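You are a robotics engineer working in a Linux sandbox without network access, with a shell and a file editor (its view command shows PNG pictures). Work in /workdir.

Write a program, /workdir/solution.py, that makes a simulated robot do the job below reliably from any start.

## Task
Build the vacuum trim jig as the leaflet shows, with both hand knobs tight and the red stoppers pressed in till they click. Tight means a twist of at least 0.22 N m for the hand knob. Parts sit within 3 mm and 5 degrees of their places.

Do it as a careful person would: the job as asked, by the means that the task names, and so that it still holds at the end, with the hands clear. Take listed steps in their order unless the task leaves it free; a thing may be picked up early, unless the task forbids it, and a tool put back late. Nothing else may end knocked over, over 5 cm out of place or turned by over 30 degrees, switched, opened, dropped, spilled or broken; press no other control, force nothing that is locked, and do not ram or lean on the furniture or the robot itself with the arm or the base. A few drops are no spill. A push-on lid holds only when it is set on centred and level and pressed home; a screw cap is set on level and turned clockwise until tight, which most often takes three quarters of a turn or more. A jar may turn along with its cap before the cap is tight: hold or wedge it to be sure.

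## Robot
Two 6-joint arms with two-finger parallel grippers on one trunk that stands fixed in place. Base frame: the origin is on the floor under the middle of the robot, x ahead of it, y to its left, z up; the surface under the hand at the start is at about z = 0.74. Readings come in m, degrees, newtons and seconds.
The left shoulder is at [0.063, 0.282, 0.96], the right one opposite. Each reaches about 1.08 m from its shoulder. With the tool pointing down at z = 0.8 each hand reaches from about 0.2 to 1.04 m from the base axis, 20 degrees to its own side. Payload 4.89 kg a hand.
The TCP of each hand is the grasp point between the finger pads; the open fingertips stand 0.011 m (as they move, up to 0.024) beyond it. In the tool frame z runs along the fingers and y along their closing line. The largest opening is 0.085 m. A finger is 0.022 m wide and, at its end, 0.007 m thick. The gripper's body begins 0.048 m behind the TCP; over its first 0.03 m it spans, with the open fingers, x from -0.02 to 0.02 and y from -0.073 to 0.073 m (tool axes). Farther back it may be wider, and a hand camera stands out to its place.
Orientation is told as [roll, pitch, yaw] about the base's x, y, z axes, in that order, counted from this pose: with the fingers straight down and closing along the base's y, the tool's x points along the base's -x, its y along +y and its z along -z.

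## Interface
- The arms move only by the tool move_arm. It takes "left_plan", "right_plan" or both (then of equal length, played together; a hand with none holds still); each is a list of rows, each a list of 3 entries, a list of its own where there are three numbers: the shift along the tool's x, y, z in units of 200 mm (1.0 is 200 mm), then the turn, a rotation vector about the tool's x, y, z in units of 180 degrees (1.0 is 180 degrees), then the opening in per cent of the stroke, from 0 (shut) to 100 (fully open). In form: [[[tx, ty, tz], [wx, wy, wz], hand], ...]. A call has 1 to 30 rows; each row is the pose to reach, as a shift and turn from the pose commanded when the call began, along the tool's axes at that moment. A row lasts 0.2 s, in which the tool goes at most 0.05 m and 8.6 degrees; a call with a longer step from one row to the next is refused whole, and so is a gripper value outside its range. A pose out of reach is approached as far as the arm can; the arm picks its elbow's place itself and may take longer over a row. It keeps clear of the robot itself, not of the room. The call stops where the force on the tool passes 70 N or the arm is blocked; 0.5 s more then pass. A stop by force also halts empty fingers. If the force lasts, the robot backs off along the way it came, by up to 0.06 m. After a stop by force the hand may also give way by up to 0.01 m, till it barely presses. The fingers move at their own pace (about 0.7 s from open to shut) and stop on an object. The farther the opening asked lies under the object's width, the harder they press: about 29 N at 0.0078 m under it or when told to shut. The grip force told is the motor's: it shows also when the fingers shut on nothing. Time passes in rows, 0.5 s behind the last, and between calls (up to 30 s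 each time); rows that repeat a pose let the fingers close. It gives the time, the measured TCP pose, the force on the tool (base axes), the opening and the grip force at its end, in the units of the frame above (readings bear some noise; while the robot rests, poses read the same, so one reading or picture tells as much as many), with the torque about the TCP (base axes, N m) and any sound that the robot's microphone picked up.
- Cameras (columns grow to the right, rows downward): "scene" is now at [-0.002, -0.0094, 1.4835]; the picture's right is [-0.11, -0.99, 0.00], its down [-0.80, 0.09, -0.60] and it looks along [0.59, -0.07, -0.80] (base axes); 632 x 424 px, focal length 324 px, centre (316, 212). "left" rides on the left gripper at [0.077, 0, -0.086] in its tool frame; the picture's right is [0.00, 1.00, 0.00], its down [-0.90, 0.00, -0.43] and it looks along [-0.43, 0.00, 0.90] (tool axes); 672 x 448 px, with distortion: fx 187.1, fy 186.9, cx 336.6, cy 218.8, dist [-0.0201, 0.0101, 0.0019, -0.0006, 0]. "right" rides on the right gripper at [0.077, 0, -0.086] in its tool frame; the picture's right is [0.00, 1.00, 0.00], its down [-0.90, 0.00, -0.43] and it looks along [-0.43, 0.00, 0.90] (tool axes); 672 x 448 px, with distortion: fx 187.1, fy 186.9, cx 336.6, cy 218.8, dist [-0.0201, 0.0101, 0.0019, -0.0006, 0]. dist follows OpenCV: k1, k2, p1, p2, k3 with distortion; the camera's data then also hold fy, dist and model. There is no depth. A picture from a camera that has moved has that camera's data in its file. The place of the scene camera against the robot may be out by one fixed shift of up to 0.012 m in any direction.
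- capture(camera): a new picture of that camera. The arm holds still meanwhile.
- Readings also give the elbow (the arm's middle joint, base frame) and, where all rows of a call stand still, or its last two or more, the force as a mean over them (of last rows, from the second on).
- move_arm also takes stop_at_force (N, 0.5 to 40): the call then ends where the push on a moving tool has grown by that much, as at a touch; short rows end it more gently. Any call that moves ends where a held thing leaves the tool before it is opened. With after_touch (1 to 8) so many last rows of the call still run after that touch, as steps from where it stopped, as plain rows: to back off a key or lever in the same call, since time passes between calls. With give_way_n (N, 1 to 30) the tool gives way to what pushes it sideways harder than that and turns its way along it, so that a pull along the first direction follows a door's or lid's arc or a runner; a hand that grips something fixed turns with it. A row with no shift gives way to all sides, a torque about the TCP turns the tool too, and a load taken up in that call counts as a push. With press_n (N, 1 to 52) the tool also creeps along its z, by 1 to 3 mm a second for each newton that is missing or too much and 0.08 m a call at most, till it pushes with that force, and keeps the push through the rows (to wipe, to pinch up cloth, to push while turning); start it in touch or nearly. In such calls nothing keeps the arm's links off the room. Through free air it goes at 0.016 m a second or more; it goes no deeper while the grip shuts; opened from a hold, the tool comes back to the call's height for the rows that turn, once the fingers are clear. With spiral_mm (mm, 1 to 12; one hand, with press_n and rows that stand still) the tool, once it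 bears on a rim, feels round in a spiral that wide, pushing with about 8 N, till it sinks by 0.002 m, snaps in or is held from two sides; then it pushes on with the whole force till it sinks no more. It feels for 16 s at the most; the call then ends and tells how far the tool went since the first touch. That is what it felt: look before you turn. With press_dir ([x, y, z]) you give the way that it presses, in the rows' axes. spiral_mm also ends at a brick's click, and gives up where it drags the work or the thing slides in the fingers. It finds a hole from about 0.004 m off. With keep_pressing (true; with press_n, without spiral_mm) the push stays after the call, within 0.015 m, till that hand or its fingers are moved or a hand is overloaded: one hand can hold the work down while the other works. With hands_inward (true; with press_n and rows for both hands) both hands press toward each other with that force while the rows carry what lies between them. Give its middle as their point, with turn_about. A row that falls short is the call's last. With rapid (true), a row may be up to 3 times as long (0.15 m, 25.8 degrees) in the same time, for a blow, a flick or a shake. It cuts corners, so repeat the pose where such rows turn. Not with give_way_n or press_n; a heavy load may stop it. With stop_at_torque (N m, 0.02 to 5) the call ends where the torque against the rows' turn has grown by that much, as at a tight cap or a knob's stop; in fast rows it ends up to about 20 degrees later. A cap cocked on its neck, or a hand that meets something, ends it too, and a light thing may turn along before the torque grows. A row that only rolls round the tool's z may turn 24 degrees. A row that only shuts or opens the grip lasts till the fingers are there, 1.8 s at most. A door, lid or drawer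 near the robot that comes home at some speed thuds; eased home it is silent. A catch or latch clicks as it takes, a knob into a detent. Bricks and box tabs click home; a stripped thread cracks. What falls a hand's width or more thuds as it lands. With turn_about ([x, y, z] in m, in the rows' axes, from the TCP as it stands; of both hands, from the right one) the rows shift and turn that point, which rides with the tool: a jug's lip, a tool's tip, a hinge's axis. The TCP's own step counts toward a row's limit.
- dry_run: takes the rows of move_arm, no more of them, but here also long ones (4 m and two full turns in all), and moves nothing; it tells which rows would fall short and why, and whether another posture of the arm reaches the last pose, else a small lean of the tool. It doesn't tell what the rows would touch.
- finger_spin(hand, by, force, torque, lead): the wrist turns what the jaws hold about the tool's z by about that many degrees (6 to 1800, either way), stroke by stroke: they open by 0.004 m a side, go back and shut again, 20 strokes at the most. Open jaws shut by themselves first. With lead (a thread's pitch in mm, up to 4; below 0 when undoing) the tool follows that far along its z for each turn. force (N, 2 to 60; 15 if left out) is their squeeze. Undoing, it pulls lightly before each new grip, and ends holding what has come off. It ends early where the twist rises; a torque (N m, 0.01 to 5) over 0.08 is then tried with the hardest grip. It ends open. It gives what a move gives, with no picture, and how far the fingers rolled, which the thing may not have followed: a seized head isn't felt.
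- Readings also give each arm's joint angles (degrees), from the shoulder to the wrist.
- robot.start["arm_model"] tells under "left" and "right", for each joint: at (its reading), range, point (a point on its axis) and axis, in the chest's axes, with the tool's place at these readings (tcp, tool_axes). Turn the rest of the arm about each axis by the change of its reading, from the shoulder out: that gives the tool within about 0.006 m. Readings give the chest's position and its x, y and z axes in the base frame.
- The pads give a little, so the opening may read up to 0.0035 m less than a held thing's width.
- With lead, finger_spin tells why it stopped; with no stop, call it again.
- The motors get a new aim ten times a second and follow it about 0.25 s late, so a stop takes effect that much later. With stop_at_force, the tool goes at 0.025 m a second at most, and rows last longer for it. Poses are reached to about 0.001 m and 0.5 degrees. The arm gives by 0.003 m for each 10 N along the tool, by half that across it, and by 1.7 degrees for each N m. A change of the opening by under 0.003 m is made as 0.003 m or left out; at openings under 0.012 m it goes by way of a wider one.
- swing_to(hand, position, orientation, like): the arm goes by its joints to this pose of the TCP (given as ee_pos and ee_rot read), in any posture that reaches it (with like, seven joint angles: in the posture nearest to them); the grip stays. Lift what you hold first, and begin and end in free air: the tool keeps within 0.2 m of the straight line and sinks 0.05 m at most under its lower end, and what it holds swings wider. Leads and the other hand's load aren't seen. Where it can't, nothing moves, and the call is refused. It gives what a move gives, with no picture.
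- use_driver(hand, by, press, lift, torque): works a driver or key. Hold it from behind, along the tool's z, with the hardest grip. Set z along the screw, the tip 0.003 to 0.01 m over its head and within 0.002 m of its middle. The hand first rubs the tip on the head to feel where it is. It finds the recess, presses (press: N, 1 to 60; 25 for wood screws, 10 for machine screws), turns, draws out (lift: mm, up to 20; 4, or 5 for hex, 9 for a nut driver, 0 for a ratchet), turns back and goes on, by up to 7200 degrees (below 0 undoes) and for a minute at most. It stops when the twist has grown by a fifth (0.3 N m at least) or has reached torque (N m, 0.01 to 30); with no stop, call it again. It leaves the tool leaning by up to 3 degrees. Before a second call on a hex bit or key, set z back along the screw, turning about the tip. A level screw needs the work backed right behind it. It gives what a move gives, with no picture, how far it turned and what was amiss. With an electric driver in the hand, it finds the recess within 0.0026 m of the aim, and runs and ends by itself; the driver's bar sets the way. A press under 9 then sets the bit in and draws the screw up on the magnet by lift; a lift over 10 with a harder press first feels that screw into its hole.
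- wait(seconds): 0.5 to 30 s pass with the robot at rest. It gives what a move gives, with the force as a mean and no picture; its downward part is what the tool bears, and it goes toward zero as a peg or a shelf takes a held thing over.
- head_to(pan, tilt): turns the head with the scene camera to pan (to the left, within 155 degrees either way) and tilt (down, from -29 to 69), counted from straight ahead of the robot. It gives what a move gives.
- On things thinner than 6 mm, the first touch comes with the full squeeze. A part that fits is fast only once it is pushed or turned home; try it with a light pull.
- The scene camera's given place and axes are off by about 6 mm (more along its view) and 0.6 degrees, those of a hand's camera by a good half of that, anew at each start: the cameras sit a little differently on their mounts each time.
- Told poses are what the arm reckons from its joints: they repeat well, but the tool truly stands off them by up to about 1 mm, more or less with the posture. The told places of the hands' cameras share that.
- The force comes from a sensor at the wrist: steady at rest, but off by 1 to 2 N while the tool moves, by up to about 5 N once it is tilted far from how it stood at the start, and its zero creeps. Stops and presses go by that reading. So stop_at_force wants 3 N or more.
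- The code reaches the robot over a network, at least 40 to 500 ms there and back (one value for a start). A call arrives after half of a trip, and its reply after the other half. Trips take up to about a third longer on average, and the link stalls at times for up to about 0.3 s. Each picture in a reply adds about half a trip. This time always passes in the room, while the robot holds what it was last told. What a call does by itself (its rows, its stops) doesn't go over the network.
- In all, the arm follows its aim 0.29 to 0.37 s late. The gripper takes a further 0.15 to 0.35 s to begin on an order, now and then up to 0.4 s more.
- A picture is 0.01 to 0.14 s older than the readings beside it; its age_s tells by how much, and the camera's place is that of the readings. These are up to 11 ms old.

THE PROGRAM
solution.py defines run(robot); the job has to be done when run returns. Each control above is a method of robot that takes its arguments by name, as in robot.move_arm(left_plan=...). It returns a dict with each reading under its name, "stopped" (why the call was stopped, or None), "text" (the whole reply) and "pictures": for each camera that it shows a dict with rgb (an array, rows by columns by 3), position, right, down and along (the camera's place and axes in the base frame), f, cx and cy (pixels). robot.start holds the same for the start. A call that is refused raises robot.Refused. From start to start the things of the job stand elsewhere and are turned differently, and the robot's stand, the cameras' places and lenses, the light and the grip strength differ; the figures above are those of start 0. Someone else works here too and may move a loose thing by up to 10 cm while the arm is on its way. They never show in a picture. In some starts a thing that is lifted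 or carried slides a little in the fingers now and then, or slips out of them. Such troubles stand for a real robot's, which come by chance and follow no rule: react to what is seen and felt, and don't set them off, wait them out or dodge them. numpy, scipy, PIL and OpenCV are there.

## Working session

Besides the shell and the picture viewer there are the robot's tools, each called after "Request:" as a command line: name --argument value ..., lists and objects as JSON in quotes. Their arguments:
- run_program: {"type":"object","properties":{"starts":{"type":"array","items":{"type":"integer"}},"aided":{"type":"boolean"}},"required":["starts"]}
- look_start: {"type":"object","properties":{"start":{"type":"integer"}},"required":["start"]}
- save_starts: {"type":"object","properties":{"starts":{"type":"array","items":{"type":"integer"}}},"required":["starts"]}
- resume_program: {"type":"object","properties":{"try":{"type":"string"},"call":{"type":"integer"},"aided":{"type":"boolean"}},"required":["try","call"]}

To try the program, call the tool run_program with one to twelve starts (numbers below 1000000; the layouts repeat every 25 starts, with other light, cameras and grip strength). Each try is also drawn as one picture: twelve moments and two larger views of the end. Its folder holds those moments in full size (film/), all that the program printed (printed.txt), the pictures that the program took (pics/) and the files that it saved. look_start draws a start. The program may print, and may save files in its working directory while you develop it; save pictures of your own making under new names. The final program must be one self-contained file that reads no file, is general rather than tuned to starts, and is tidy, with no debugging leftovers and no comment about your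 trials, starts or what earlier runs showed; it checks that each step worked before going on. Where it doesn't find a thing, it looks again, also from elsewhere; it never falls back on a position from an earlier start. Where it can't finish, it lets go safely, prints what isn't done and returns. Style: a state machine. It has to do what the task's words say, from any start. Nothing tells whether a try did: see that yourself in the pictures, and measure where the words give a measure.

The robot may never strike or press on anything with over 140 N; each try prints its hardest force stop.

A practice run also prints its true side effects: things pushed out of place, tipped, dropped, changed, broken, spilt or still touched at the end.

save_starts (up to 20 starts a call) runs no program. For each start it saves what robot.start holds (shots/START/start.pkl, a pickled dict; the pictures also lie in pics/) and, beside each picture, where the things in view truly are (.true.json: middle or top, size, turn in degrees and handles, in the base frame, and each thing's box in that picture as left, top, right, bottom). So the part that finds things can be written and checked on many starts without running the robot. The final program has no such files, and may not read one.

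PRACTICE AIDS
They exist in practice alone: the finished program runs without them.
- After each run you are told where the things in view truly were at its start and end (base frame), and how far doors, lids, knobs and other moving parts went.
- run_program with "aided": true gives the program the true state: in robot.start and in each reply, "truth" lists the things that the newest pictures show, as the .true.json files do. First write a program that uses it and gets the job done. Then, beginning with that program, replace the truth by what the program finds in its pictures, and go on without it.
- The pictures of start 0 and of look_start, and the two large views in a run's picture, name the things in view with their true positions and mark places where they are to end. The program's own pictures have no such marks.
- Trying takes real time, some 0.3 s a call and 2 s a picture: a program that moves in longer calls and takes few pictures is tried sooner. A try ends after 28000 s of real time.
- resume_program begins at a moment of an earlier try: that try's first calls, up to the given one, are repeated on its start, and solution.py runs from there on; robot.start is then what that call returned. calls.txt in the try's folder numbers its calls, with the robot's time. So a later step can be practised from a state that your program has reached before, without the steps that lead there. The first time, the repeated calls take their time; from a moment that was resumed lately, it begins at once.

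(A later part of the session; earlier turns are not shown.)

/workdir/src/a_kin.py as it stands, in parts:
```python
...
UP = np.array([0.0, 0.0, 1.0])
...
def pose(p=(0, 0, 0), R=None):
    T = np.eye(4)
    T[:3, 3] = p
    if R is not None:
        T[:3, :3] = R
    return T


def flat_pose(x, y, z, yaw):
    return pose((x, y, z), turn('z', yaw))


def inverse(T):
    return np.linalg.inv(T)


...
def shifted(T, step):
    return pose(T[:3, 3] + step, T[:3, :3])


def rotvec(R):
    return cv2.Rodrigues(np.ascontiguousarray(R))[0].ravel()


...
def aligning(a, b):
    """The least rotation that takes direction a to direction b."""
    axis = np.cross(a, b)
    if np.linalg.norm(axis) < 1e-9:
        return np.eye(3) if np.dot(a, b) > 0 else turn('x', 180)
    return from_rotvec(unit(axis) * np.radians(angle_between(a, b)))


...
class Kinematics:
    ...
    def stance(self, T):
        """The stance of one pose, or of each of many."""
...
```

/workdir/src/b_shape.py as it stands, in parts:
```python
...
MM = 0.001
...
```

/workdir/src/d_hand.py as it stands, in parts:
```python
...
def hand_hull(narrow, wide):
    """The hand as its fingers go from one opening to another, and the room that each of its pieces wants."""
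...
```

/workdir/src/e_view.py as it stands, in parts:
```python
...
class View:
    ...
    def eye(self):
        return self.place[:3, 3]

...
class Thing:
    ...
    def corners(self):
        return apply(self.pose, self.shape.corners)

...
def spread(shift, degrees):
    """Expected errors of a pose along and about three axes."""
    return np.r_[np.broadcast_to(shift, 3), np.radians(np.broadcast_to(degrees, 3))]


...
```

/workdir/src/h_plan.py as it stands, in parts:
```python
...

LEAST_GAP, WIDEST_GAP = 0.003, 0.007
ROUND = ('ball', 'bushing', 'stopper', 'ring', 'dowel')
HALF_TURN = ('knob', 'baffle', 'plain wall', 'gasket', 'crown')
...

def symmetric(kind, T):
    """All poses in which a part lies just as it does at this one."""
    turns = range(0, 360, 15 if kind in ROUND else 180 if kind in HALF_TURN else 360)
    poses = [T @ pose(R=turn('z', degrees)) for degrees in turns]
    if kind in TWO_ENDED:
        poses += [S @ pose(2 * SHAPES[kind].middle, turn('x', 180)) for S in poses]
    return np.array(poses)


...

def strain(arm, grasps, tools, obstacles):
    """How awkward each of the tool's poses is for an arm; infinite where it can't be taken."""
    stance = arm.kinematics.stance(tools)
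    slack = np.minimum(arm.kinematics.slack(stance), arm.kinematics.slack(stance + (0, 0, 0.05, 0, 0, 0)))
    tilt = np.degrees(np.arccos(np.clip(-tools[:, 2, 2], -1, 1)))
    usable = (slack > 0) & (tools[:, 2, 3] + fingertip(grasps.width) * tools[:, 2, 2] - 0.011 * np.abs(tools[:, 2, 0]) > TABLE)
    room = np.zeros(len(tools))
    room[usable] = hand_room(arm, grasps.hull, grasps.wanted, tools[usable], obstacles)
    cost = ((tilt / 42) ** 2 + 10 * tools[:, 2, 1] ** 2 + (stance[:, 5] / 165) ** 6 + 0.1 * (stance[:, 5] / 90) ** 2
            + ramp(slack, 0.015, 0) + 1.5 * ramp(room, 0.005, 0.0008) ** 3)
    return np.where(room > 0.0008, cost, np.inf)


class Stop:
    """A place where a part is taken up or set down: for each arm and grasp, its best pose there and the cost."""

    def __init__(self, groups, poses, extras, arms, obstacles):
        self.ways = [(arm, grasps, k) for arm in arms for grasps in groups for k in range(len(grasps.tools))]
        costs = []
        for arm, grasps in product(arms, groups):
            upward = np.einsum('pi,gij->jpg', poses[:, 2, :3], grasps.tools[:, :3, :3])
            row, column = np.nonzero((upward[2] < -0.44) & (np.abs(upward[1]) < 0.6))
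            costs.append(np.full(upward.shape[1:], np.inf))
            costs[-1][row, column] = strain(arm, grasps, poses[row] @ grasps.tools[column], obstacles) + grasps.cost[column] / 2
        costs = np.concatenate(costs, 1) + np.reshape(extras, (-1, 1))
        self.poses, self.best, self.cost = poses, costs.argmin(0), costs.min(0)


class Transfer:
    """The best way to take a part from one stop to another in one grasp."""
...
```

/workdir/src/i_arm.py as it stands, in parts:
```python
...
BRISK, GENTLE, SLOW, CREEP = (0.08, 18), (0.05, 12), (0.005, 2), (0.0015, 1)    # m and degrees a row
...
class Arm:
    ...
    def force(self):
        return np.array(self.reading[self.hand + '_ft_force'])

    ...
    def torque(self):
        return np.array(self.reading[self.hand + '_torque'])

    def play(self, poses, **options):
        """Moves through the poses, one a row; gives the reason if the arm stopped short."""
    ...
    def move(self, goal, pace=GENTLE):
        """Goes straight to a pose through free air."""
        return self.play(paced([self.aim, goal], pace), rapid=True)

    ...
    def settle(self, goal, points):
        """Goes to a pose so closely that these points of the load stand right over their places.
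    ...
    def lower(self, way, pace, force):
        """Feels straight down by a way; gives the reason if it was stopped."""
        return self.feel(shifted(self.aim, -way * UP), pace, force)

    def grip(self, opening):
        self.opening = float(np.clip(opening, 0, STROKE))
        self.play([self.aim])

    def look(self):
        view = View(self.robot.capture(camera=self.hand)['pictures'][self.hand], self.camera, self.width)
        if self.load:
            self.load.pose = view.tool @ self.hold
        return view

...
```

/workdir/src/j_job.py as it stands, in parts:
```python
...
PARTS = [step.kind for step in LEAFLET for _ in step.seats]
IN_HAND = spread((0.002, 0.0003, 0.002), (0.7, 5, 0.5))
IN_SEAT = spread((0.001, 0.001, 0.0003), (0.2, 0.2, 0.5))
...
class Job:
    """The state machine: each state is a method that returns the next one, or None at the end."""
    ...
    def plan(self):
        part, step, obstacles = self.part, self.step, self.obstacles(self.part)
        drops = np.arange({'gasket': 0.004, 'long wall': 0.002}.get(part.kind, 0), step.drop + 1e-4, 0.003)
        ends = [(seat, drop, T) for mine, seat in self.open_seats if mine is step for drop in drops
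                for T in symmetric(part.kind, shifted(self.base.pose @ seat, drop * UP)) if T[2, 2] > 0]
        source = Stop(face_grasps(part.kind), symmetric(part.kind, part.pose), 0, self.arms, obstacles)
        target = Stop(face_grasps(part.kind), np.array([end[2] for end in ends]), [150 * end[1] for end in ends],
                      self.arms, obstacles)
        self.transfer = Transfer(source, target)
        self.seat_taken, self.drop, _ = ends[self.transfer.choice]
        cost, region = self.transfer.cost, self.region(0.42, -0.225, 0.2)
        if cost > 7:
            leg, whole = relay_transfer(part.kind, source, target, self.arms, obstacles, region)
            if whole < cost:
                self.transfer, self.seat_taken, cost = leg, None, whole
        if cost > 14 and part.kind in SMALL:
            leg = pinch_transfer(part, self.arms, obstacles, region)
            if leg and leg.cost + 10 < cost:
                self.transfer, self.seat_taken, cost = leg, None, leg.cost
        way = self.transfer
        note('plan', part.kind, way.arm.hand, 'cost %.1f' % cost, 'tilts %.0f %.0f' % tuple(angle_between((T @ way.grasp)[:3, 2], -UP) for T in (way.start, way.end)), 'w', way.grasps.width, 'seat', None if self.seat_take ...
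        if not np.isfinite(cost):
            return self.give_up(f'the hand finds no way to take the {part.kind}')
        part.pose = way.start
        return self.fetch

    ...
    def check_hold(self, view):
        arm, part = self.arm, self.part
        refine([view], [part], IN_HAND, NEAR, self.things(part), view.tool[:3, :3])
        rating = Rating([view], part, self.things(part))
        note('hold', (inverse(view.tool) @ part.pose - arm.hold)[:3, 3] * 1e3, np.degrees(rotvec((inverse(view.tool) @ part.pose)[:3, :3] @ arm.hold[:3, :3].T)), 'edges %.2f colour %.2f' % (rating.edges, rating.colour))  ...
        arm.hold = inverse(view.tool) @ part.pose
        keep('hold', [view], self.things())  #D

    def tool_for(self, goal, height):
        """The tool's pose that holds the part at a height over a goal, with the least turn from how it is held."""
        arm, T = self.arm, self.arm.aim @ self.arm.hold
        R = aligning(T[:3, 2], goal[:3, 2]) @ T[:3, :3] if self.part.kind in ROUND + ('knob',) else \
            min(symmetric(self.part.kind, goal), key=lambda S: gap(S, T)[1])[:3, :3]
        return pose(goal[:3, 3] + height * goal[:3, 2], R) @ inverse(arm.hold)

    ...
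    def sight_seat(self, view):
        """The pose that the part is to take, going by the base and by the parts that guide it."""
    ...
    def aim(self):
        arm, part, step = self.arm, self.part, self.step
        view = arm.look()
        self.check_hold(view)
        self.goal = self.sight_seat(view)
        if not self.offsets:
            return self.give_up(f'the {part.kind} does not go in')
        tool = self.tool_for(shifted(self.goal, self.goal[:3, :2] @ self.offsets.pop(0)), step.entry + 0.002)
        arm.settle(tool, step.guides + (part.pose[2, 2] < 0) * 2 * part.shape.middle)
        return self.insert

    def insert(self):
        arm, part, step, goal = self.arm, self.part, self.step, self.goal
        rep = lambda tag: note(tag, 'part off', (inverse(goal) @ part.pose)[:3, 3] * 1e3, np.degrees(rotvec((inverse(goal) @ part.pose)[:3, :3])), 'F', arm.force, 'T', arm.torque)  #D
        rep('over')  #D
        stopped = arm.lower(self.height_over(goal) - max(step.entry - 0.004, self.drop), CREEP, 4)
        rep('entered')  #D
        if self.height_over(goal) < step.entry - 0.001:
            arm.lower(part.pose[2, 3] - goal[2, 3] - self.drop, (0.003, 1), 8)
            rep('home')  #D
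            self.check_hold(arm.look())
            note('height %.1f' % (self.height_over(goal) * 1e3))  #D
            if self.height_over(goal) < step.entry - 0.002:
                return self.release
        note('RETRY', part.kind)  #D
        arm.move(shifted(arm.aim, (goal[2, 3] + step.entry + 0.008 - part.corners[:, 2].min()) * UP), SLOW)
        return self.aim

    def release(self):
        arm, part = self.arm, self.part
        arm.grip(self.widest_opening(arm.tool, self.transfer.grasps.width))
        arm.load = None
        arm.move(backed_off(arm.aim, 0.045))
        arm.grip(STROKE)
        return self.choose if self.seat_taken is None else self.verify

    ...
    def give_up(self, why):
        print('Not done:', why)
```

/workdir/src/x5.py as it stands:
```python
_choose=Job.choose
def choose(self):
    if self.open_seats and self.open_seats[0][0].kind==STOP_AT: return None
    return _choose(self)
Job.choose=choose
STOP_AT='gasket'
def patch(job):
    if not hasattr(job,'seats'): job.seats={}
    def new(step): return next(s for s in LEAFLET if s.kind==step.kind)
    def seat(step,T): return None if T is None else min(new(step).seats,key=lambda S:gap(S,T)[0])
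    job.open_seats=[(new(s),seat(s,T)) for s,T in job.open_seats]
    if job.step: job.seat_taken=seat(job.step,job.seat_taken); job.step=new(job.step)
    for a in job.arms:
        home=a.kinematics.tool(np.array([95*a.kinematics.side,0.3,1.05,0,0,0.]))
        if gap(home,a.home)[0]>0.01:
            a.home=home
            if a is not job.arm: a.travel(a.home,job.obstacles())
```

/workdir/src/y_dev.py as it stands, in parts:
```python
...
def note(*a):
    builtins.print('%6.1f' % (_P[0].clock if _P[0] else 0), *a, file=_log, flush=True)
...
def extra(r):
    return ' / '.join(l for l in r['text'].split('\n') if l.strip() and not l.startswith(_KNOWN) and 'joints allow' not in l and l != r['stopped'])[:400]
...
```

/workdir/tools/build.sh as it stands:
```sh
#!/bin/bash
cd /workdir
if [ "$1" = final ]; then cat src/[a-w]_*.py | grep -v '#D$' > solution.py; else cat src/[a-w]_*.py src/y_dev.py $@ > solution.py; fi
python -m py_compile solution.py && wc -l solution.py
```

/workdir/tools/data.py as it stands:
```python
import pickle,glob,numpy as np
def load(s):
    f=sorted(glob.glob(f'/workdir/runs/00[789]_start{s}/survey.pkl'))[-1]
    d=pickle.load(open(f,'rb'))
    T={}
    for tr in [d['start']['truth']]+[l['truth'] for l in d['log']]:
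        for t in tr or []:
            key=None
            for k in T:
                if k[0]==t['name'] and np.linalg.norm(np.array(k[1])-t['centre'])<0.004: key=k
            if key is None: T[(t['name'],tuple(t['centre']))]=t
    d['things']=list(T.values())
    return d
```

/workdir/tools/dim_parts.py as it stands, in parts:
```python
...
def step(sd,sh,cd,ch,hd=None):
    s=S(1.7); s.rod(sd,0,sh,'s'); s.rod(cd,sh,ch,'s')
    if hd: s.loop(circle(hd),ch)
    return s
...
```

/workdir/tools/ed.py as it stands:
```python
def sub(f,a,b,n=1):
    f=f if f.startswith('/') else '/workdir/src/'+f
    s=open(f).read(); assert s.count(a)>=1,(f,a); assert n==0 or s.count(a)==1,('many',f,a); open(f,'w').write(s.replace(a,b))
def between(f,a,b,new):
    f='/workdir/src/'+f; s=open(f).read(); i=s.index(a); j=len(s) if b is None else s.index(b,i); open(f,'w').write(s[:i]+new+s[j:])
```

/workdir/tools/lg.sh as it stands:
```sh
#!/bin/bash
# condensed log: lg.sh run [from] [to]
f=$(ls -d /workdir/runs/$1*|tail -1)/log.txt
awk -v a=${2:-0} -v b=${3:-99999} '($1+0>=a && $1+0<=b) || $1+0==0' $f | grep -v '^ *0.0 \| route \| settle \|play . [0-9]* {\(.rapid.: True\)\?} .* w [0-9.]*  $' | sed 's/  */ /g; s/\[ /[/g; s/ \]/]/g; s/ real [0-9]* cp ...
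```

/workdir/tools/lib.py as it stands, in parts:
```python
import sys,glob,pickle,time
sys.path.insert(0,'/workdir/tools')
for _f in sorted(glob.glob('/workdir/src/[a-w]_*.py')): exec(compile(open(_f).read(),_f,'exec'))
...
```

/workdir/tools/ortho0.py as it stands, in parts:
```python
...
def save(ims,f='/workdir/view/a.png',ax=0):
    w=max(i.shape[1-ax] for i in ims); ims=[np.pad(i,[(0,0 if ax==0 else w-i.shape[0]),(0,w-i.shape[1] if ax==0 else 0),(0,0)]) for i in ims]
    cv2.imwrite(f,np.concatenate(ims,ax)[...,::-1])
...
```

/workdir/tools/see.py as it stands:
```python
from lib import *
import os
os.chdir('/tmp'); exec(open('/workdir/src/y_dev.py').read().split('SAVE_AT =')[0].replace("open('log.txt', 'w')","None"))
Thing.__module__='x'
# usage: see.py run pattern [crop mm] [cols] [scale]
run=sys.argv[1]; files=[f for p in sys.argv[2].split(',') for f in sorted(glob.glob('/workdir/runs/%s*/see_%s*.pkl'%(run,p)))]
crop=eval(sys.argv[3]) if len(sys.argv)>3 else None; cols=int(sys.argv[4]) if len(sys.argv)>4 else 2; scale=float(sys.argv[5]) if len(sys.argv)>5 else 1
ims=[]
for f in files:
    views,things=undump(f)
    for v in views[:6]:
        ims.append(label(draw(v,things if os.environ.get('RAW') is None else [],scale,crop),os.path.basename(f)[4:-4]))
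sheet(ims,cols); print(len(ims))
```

```bash
cd /workdir && cat > /tmp/e1.py <<'EOF'
import sys; sys.path.insert(0,'/workdir/tools')
from ed import *
sub('h_plan.py','''class Stop:
    """A place where a part is taken up or set down: for each arm and grasp, its best pose there and the cost."""

    def __init__(self, groups, poses, extras, arms, obstacles):''','''def stroke_strain(arm, grasps, tools, axis, obstacles):
    """How awkward it is to screw a knob down by half turns that begin at each of the tool's poses."""
    wide = copy(grasps)
    wide.hull, wide.wanted = hand_hull(grasps.width, KNOB_SWING)
    cost = (np.degrees(np.arccos(np.clip(-tools[:, 2, 2], -1, 1))) / 12) ** 2
    cost[(arm.kinematics.stance(tools)[:, 5] < 14) | (np.abs(tools[:, 2, 1]) > 0.01) | (grasps.width > 0.02)] = np.inf
    for degrees in range(0, 181, 20):
        usable = np.isfinite(cost)
        turned = turned_about(np.eye(4), axis, -degrees) @ tools[usable]
        cost[usable] += strain(arm, wide, turned, obstacles, 0.007) / 10
    return cost


class Stop:
    """A place where a part is taken up or set down: for each arm and grasp, its best pose there and the cost."""

    def __init__(self, groups, poses, extras, arms, obstacles, screwed=False):''')
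sub('h_plan.py','''            costs[-1][row, column] = strain(arm, grasps, poses[row] @ grasps.tools[column], obstacles) + grasps.cost[column] / 2
''','''            tools = poses[row] @ grasps.tools[column]
            cost = strain(arm, grasps, tools, obstacles, 0.025 if screwed else 0.05) + grasps.cost[column] / 2
            for stud in np.unique(poses[:, :3, 3], axis=0) if screwed else ():
                mine = np.isfinite(cost) & (poses[row, :3, 3] == stud).all(1)
                cost[mine] += stroke_strain(arm, grasps, tools[mine], stud, obstacles)
            costs[-1][row, column] = cost
''')
sub('h_plan.py','''def strain(arm, grasps, tools, obstacles):
    """How awkward each of the tool's poses is for an arm; infinite where it can't be taken."""''','''def strain(arm, grasps, tools, obstacles, lift):
    """How awkward each of the tool's poses is for an arm; infinite where it can't be taken, or lifted from there."""''')
sub('h_plan.py',"(0, 0, 0.05, 0, 0, 0)","(0, 0, lift, 0, 0, 0)")
sub('h_plan.py',"LEAST_GAP, WIDEST_GAP = 0.003, 0.007\n","LEAST_GAP, WIDEST_GAP = 0.003, 0.007    # between an open finger and the part\nKNOB_SWING = 0.056                      # the opening at which the fingers swing round a knob's bar\n")
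sub('h_plan.py','''def symmetric(kind, T):
    """All poses in which a part lies just as it does at this one."""
    turns = range(0, 360, 15 if kind in ROUND else''','''def symmetric(kind, T, any_turn=False):
    """All poses in which a part lies just as it does at this one."""
    turns = range(0, 360, 15 if kind in ROUND or any_turn else''')
sub('a_kin.py','''def rotvec(R):''','''def turned_about(T, point, degrees):
    """A pose turned about the upright axis through a point."""
    return flat_pose(*point, degrees) @ pose(-point) @ T


def rotvec(R):''')
sub('j_job.py',"for T in symmetric(part.kind, shifted(self.base.pose @ seat, drop * UP)) if T[2, 2] > 0]","for T in symmetric(part.kind, shifted(self.base.pose @ seat, drop * UP), screwed) if T[2, 2] > 0]")
sub('j_job.py',"                      self.arms, obstacles)\n        self.transfer = Transfer(source, target)","                      self.arms, obstacles, screwed)\n        self.transfer = Transfer(source, target)")
sub('j_job.py',"        drops = np.arange(","        screwed = part.kind == 'knob'\n        drops = np.arange(")
sub('j_job.py','''        return self.insert

''','''        return self.thread if part.kind == 'knob' else self.insert

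    def withdraw(self):
        note('RETRY', self.part.kind)  #D
        way = self.goal[2, 3] + self.step.entry + 0.008 - self.part.corners[:, 2].min()
        self.arm.move(shifted(self.arm.aim, way * UP), SLOW)
        return self.aim

    def stroke(self, degrees, pace, **options):
        """Turns the hand about the stud, clockwise, and follows the thread down."""
        shares = np.linspace(0, 1, int(np.ceil(abs(degrees) / pace)) + 1)[1:]
        return self.arm.play([shifted(turned_about(self.arm.aim, self.goal[:3, 3], -share * degrees),
                                      -share * degrees / 360 * PITCH * UP) for share in shares], **options)

    def thread(self):
        arm = self.arm
        free = arm.force[2]
        arm.lower(0.007, CREEP, 4)
        note('touch', (inverse(self.goal) @ self.part.pose)[:3, 3] * 1e3)  #D
        self.regrip = arm.aim
        self.stroke(180, 8, press_n=5, press_dir=(-arm.aim[2, :3]).tolist())
        down = arm.aim
        arm.play([shifted(down, 0.004 * UP)] * 2)
        note('pull', arm.force[2] - free)  #D
        if arm.force[2] - free < -2.5:
            arm.play([shifted(down, 0.001 * UP)])
            self.strokes = 1
            return self.tighten
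        arm.move(shifted(arm.aim, 0.006 * UP))
        self.stroke(-180, 8)
        return self.withdraw

    def tighten(self):
        """A half turn from a new grip; when the twist rises, small steps till the knob is tight."""
        arm = self.arm
        start = shifted(self.regrip, -self.strokes * PITCH / 2 * UP)
        arm.load = None
        arm.grip(KNOB_SWING)
        back = np.degrees(rotvec(start[:3, :3] @ arm.aim[:3, :3].T)[2]) % 360
        arm.play([turned_about(arm.aim, self.goal[:3, 3], share * back) for share in np.arange(1, 9) / 9] + [start], rapid=True)
        zero = arm.torque[2]
        arm.grip(0)
        self.strokes += 1
        self.stroke(180, 8, stop_at_torque=0.16)
        note('stroke', self.strokes, 'twist %.2f' % (arm.torque[2] - zero), arm.force)  #D
        for _ in range(16):
            if not 0.13 < arm.torque[2] - zero < TIGHT:
                break
            self.stroke(5, 5)
            note('twist %.2f' % (arm.torque[2] - zero), arm.force)  #D
        if arm.torque[2] - zero >= TIGHT:
            self.part.pose = pose(self.goal[:3, 3], aligning((arm.tool @ arm.hold)[:3, 2], UP) @ (arm.tool @ arm.hold)[:3, :3])
            return self.release
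        return self.tighten if self.strokes < 16 else self.give_up('a knob does not get tight')

''')
between('j_job.py',"        note('RETRY', part.kind)  #D","    def release(self):","        return self.withdraw\n\n")
sub('j_job.py',"IN_HAND = ","PITCH, TIGHT = 0.00125, 0.32    # the studs' thread, and the twist in N m that a knob is given\nIN_HAND = ")
EOF
python /tmp/e1.py; cat > src/x4.py <<'EOF'
STOP_AT='none'
EOF
tools/build.sh src/x5.py src/x4.py
```

```text
2144 solution.py
```

Request:
resume_program --try "028_start20" --call 414

```text
start 20: the program ran to its end; ended at 933 s after 93 calls; force stops 0; side effects: fx knob0 is still touched; picture: runs/032_start20/film.png
truly, at the start (base frame, m): jig base middle [0.503, 0.15, 0.797], turned -90.0 degrees; long wall middle [0.49, 0.442, 0.771], turned 3.0 degrees; long wall middle [0.52, 0.375, 0.771], turned -4.0 degrees; plain end wall middle [0.333, -0.188, 0.767], turned 107.0 degrees; holed baffle middle [0.582, -0.138, 0.767], turned 68.0 degrees; hose end wall middle [0.402, -0.098, 0.767], turned 178.0 degrees; fiber gasket middle [0.463, 0.556, 0.756], turned 5.0 degrees; resin nest middle [0.499, -0.329, 0.754], turned 169.0 degrees; crown block middle [0.322, -0.098, 0.751], turned -82.0 degrees; dowel pin middle [0.263, 0.09, 0.757], turned 152.0 degrees; spacer ring middle [0.294, 0.445, 0.745], turned 26.0 degrees; tooling ball middle [0.267, 0.249, 0.76], turned -90.0 degrees; flanged bushing middle [0.264, -0.051, 0.752], turned 170.0 degrees; dowel pin middle [0.277, 0.322, 0.757], turned -113.0 degrees; spacer ring middle [0.325, 0.336, 0.745], turned -86.0 degrees; tooling ball middle [0.354, 0.393, 0.76], turned -143.0 degrees
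truly, at the end (base frame, m): jig base middle [0.504, 0.151, 0.797], turned -90.0 degrees; long wall middle [0.452, 0.152, 0.788], turned -90.0 degrees; fiber gasket middle [0.503, 0.151, 0.822], turned -90.0 degrees; resin nest middle [0.504, 0.151, 0.838], turned -90.0 degrees; crown block middle [0.322, -0.098, 0.751], turned -82.0 degrees; dowel pin middle [0.263, 0.09, 0.757], turned 152.0 degrees; spacer ring middle [0.504, 0.231, 0.841], turned -2.0 degrees; tooling ball middle [0.438, 0.304, 0.771], turned -91.0 degrees; flanged bushing middle [0.569, -0.002, 0.762], turned -153.0 degrees; dowel pin middle [0.277, 0.322, 0.757], turned -113.0 degrees; spacer ring middle [0.504, 0.071, 0.841], turned 4.0 degrees; tooling ball middle [0.437, -0.002, 0.771], turned 158.0 degrees; hand knob middle [0.504, 0.231, 0.861], turned -166.0 degrees; port stopper middle [0.307, 0.066, 0.759], turned -90.0 degrees; hand knob middle [0.447, -0.078, 0.749], turned -109.0 degrees; port stopper middle [0.266, 0.122, 0.75], turned -162.0 degrees
Not done: a knob does not get tight
```

```bash
cd /workdir && W=170 tools/lg.sh 032 | grep -v "play\|== [^s]\|base seen" | head -150
```

```text
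 698.2 resume /workdir/runs/032_start20 698.2
 698.2 resumed /workdir/runs/029_start20/state_0414_698.2.pkl
 705.0 inspect knob moved 0.3 0.0 worth 134 edges 0.68 colour 0.85
 705.0 plan knob right cost 0.9 tilts 0 0 w 0.012 seat [-80. 0. 106.] drop 0.0
 716.7 fetch knob moved 0.3 0.2 edges 0.64 colour 0.64
 725.2 gripped 12.8 for 12.0 35.2
 726.4 hold [0.58 -0.02 0.9] [-0.01 2.47 -0.03] edges 0.67 colour 0.76
 726.4 == seat call 427 knob
 729.8 hold [0.21 -0.01 -0.15] [0.01 0.66 -0.01] edges 0.72 colour 0.50
 738.1 touch [-0.16 0.19 6.66]
 745.1 pull -0.7
 751.9 RETRY knob
 753.1 hold [0.68 -0.02 0.51] [0. 2.23 -0.03] edges 0.68 colour 0.38
 760.0 touch [0.44 -0.45 4.88]
 767.0 pull -2.8000000000000003
 781.7 stroke 2 twist 0.04 [2.9 -1.3 -0.2]
 794.2 stroke 3 twist 0.02 [-2. -4.3 1.]
 807.2 stroke 4 twist 0.02 [-1.6 -4.1 0.7]
 819.8 stroke 5 twist 0.03 [-2.8 -4.4 0.8]
 832.4 stroke 6 twist 0.02 [-2.3 -4.3 0.2]
 845.0 stroke 7 twist 0.01 [-3. -4.8 0.4]
 857.7 stroke 8 twist 0.05 [-3.1 -4.9 0.5]
 870.5 stroke 9 twist 0.03 [-2.7 -1.6 0.2]
 882.6 stroke 10 twist 0.06 [-2.9 -1.9 1.]
 893.1 stroke 11 twist -0.14 [-0.1 -0.7 0.1]
 901.4 stroke 12 twist -0.15 [-0.1 -0.2 0.6]
 909.4 stroke 13 twist -0.17 [-0.5 0.2 0.7]
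 917.4 stroke 14 twist -0.17 [-1.5 -0.9 1.3]
 925.5 stroke 15 twist -0.19 [-0.8 0.3 0.5]
 933.2 stroke 16 twist -0.17 [-0.2 0.7 0.4]
```

```bash
cd /workdir && ls runs/032_start20/see*; RAW=1 python tools/see.py 032 '*hold' '(306,195,366,295)' 3 5 && cp view/a.png view/b.png && python tools/see.py 032 '*hold' '(306,195,366,295)' 3 5 && python -c "
from PIL import Image
a,b=Image.open('view/a.png'),Image.open('view/b.png'); c=Image.new('RGB',(a.width*2,a.height)); c.paste(b,(0,0)); c.paste(a,(a.width,0)); c.save('view/a.png')"; grep -n "def draw" -A14 tools/lib.py
```

```text
runs/032_start20/see_0421_fetch.pkl
runs/032_start20/see_0427_hold.pkl
runs/032_start20/see_0429_hold.pkl
runs/032_start20/see_0440_hold.pkl
3
3
7:def draw(view,things,scale=2,crop=None,colour=(0,255,0),mask=False,occl=True):
8-    im=view.rgb.copy()
9-    if mask: im[view.open==0]=im[view.open==0]//2+np.array([0,0,100],np.uint8)
10-    x0,y0,x1,y1=crop or (0,0,im.shape[1],im.shape[0])
11-    im=cv2.warpAffine(im,np.array([[scale,0,(0.5-x0)*scale-0.5],[0,scale,(0.5-y0)*scale-0.5]],float),(int((x1-x0)*scale),int((y1-y0)*scale)),flags=cv2.INTER_CUBIC)
12-    for i,(shape,T) in enumerate([(t.shape,t.pose) for t in things]):
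13-        p,a,l=(q[0] for q in shape.outline(apply(inverse(T),view.eye)[None]))
14-        P=apply(T,p[l>0])
15-        if occl: P=P[~hidden_by(things[:i]+things[i+1:],P,view.eye)]
16-        uv=view.project(P); uv=uv[view.shows(uv)]
17-        for u in (uv+0.5-(x0,y0))*scale-0.5: cv2.circle(im,(int(round(u[0])),int(round(u[1]))),0 if scale<3 else 1,colour,-1)
18-    return im
19-def sheet(ims,cols,f='/workdir/view/a.png'):
20-    h=max(i.shape[0] for i in ims); w=max(i.shape[1] for i in ims)
21-    W=np.zeros((h*((len(ims)+cols-1)//cols),w*cols,3),np.uint8)
```

View /workdir/view/a.png

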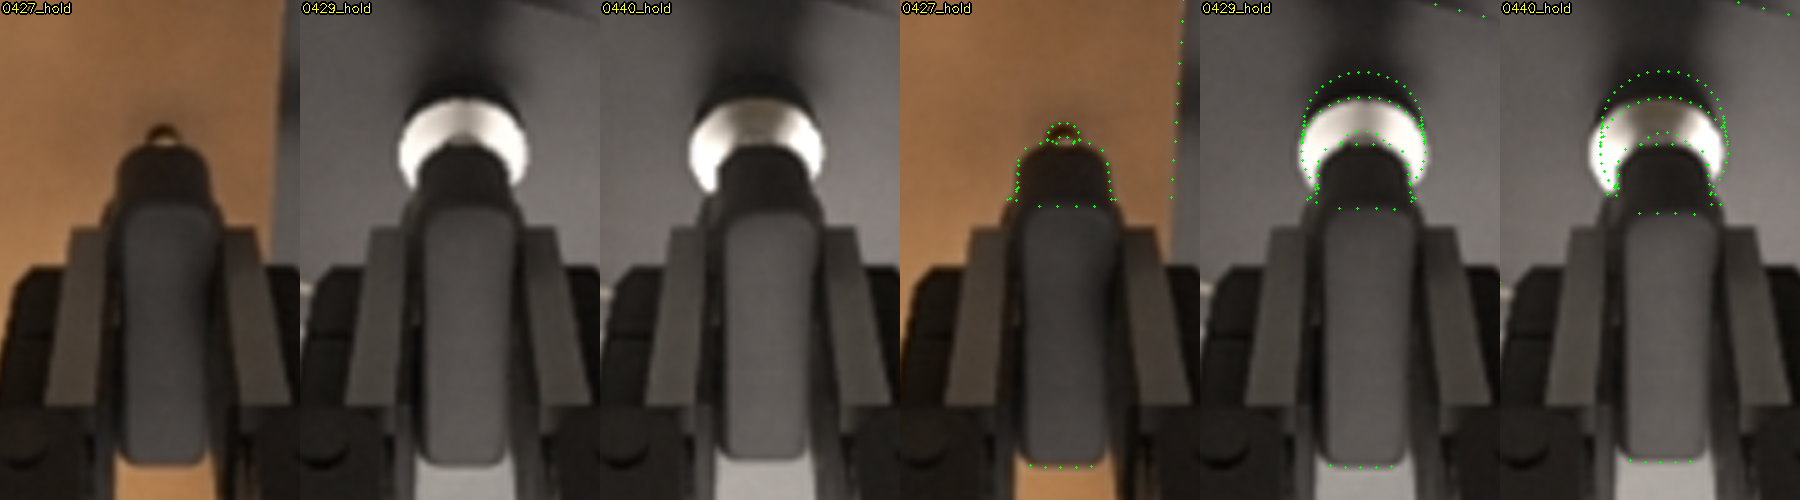

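```bash
cd /workdir && cat > src/x4.py <<'EOF'
STOP_AT='none'
IN_HAND=spread((0.002,0.0003,0.002),(0.5,0.5,0.5))
def aim(self):
    arm, part, step = self.arm, self.part, self.step
    for x,y,sp in [(0,0,0),(0.7,0,0),(-0.7,0,0),(0,0.7,0),(0,-0.7,0),(1.4,0,0),(-1.4,0,0),(0,1.4,0),(0,-1.4,0),(2,0,1),(0,2,1),(0,0,1)]:
        view = arm.look(); self.check_hold(view); goal = self.goal = self.sight_seat(view)
        arm.settle(self.tool_for(shifted(goal,np.array([x,y,0])*MM), step.entry + 0.002), step.guides)
        w=lambda: (part.pose[:3,3]-goal[:3,3])*1e3
        a=w(); free=arm.force[2]
        arm.lower(0.007, CREEP, 4); b=w()
        arm.play([arm.aim]*3,press_n=6,**({'spiral_mm':3} if sp else {})); c=w(); f=arm.force; t=extra(arm.reading)
        arm.play([shifted(arm.aim,0.005*UP)]*2)
        note('Q',(x,y,sp),a,b,c,f,'pull %.1f'%(arm.force[2]-free),t)
        if arm.force[2]-free<-3: self.stroke(-90,8)
        arm.move(shifted(arm.aim,0.008*UP),SLOW)
        if arm.force[2]-free<-3: return None
Job.aim=aim
_patch=patch
def patch(job):
    _patch(job); a=job.arm; a.hold=inverse(job.transfer.grasp)
EOF
tools/build.sh src/x5.py src/x4.py
```

```text
2163 solution.py
```

Request:
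resume_program --try "032_start20" --call 427

```text
start 20: the program ran to its end; ended at 910 s after 102 calls; force stops 0; side effects: fx knob0 is still touched; picture: runs/033_start20/film.png
truly, at the start (base frame, m): jig base middle [0.503, 0.15, 0.797], turned -90.0 degrees; long wall middle [0.49, 0.442, 0.771], turned 3.0 degrees; long wall middle [0.52, 0.375, 0.771], turned -4.0 degrees; plain end wall middle [0.333, -0.188, 0.767], turned 107.0 degrees; holed baffle middle [0.582, -0.138, 0.767], turned 68.0 degrees; hose end wall middle [0.402, -0.098, 0.767], turned 178.0 degrees; fiber gasket middle [0.463, 0.556, 0.756], turned 5.0 degrees; resin nest middle [0.499, -0.329, 0.754], turned 169.0 degrees; crown block middle [0.322, -0.098, 0.751], turned -82.0 degrees; dowel pin middle [0.263, 0.09, 0.757], turned 152.0 degrees; spacer ring middle [0.294, 0.445, 0.745], turned 26.0 degrees; tooling ball middle [0.267, 0.249, 0.76], turned -90.0 degrees; flanged bushing middle [0.264, -0.051, 0.752], turned 170.0 degrees; dowel pin middle [0.277, 0.322, 0.757], turned -113.0 degrees; spacer ring middle [0.325, 0.336, 0.745], turned -86.0 degrees; tooling ball middle [0.354, 0.393, 0.76], turned -143.0 degrees
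truly, at the end (base frame, m): jig base middle [0.501, 0.153, 0.797], turned -90.0 degrees; long wall middle [0.45, 0.154, 0.788], turned -90.0 degrees; fiber gasket middle [0.502, 0.153, 0.822], turned -90.0 degrees; resin nest middle [0.502, 0.153, 0.838], turned -90.0 degrees; crown block middle [0.322, -0.098, 0.751], turned -82.0 degrees; dowel pin middle [0.263, 0.09, 0.757], turned 152.0 degrees; spacer ring middle [0.502, 0.234, 0.841], turned -1.0 degrees; tooling ball middle [0.435, 0.307, 0.771], turned -92.0 degrees; flanged bushing middle [0.568, 0.001, 0.762], turned -153.0 degrees; dowel pin middle [0.277, 0.322, 0.757], turned -113.0 degrees; spacer ring middle [0.502, 0.074, 0.841], turned 5.0 degrees; tooling ball middle [0.436, 0.001, 0.771], turned 158.0 degrees; hand knob middle [0.502, 0.236, 0.877], turned -76.0 degrees; port stopper middle [0.307, 0.066, 0.759], turned -90.0 degrees; hand knob middle [0.447, -0.078, 0.749], turned -109.0 degrees; port stopper middle [0.266, 0.122, 0.75], turned -162.0 degrees
```

```bash
cd /workdir && W=330 tools/lg.sh 033 | grep " Q \|hold\|Error" | cut -c7- | head -60
```

```text
 hold [-0.54 -0.03 -0.37] [-0.01 0.04 -0.02] edges 0.55 colour 0.63
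 Q (0, 0, 0) [0.18 0.08 10.31] [-0.52 -0.32 6.81] [-0.52 -0.32 6.81] [-3.6 -1.3 6.5] pull -1.1 
 hold [0.13 -0.01 -0.22] [-0.01 -0.01 -0.01] edges 0.54 colour 0.67
 Q (0.7, 0, 0) [0.61 -0.12 8.99] [0.71 -0.12 7.59] [0.71 -0.12 7.59] [-0.8 -0.4 6.2] pull -1.6 
 hold [0.25 -0.02 0.21] [-0.01 0.02 -0.01] edges 0.54 colour 0.61
 Q (-0.7, 0, 0) [-0.49 -0.09 8.83] [-0.6 -0.12 7.43] [-0.6 -0.12 7.43] [-1.1 -0.5 6.1] pull -0.1 
 hold [0.13 0. -0.09] [0. 0. 0.01] edges 0.49 colour 0.81
 Q (0, 0.7, 0) [-0.18 0.66 9.1] [-0.19 0.52 7.6] [-0.29 0.52 7.6] [-1.3 -1.3 7.7] pull -2.3 
 hold [0.32 -0.01 0.04] [-0. 0.01 -0.] edges 0.48 colour 0.71
 Q (0, -0.7, 0) [-0.11 -0.67 9.06] [-0.39 -0.93 7.66] [-0.39 -0.93 7.66] [-0.5 -0.7 5.9] pull -0.1 
 hold [0. -0.02 -0.09] [-0.01 0.02 -0.01] edges 0.50 colour 0.72
 Q (1.4, 0, 0) [1.19 -0.17 9.04] [0.97 -0.1 7.94] [0.9 -0.12 7.94] [-3.8 -1.6 6.1] pull 0.0 
 hold [0.3 0.02 0.06] [0.01 0.03 0.05] edges 0.47 colour 0.73
 Q (-1.4, 0, 0) [-1.23 0.13 8.86] [-1.1 0.01 7.96] [-0.95 0.2 7.96] [-1.1 -0.4 5.7] pull 0.2 
 hold [-0.06 -0.01 -0.03] [-0.01 0.02 -0.] edges 0.49 colour 0.69
 Q (0, 1.4, 0) [0.17 1.44 9.48] [0.27 1.44 9.28] [0.27 1.44 9.28] [-0.2 -0.3 6.3] pull -0.3 
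 hold [0.16 -0.02 0.2] [0. -0.01 -0.01] edges 0.47 colour 0.81
 Q (0, -1.4, 0) [0.13 -1.21 9.27] [-0.17 -1.01 8.37] [-0.17 -1.01 8.37] [-0.3 2.9 5.7] pull -0.3 
 hold [0.14 -0.03 0.06] [0. 0.02 -0.01] edges 0.49 colour 0.69
 Q (2, 0, 1) [2.14 0.43 9.58] [2.13 0.43 9.28] [0.27 -0.22 9.01] [-3.2 -4.2 6.6] pull -0.8 the right tool went since the first touch: [-0.001, 0.0005, -0.0004]
 hold [-0.03 -0.03 0.06] [0.01 0. -0.02] edges 0.51 colour 0.69
 Q (0, 2, 1) [0.06 2.1 9.58] [0.06 2.1 9.18] [-0.64 1.77 8.38] [0.7 2. 0.6] pull -0.1 the right tool went since the first touch: [-0.0007, -0.0006, -0.0009]
 hold [0.06 0.02 0.01] [0.01 0.01 0.02] edges 0.51 colour 0.70
 Q (0, 0, 1) [-0.15 -0.11 8.89] [-0.18 -0.08 8.79] [-1.8 -1.46 8.91] [-2.3 -4. 7.5] pull -0.2 the right tool went since the first touch: [-0.0006, -0.0004, -0.0001]
```

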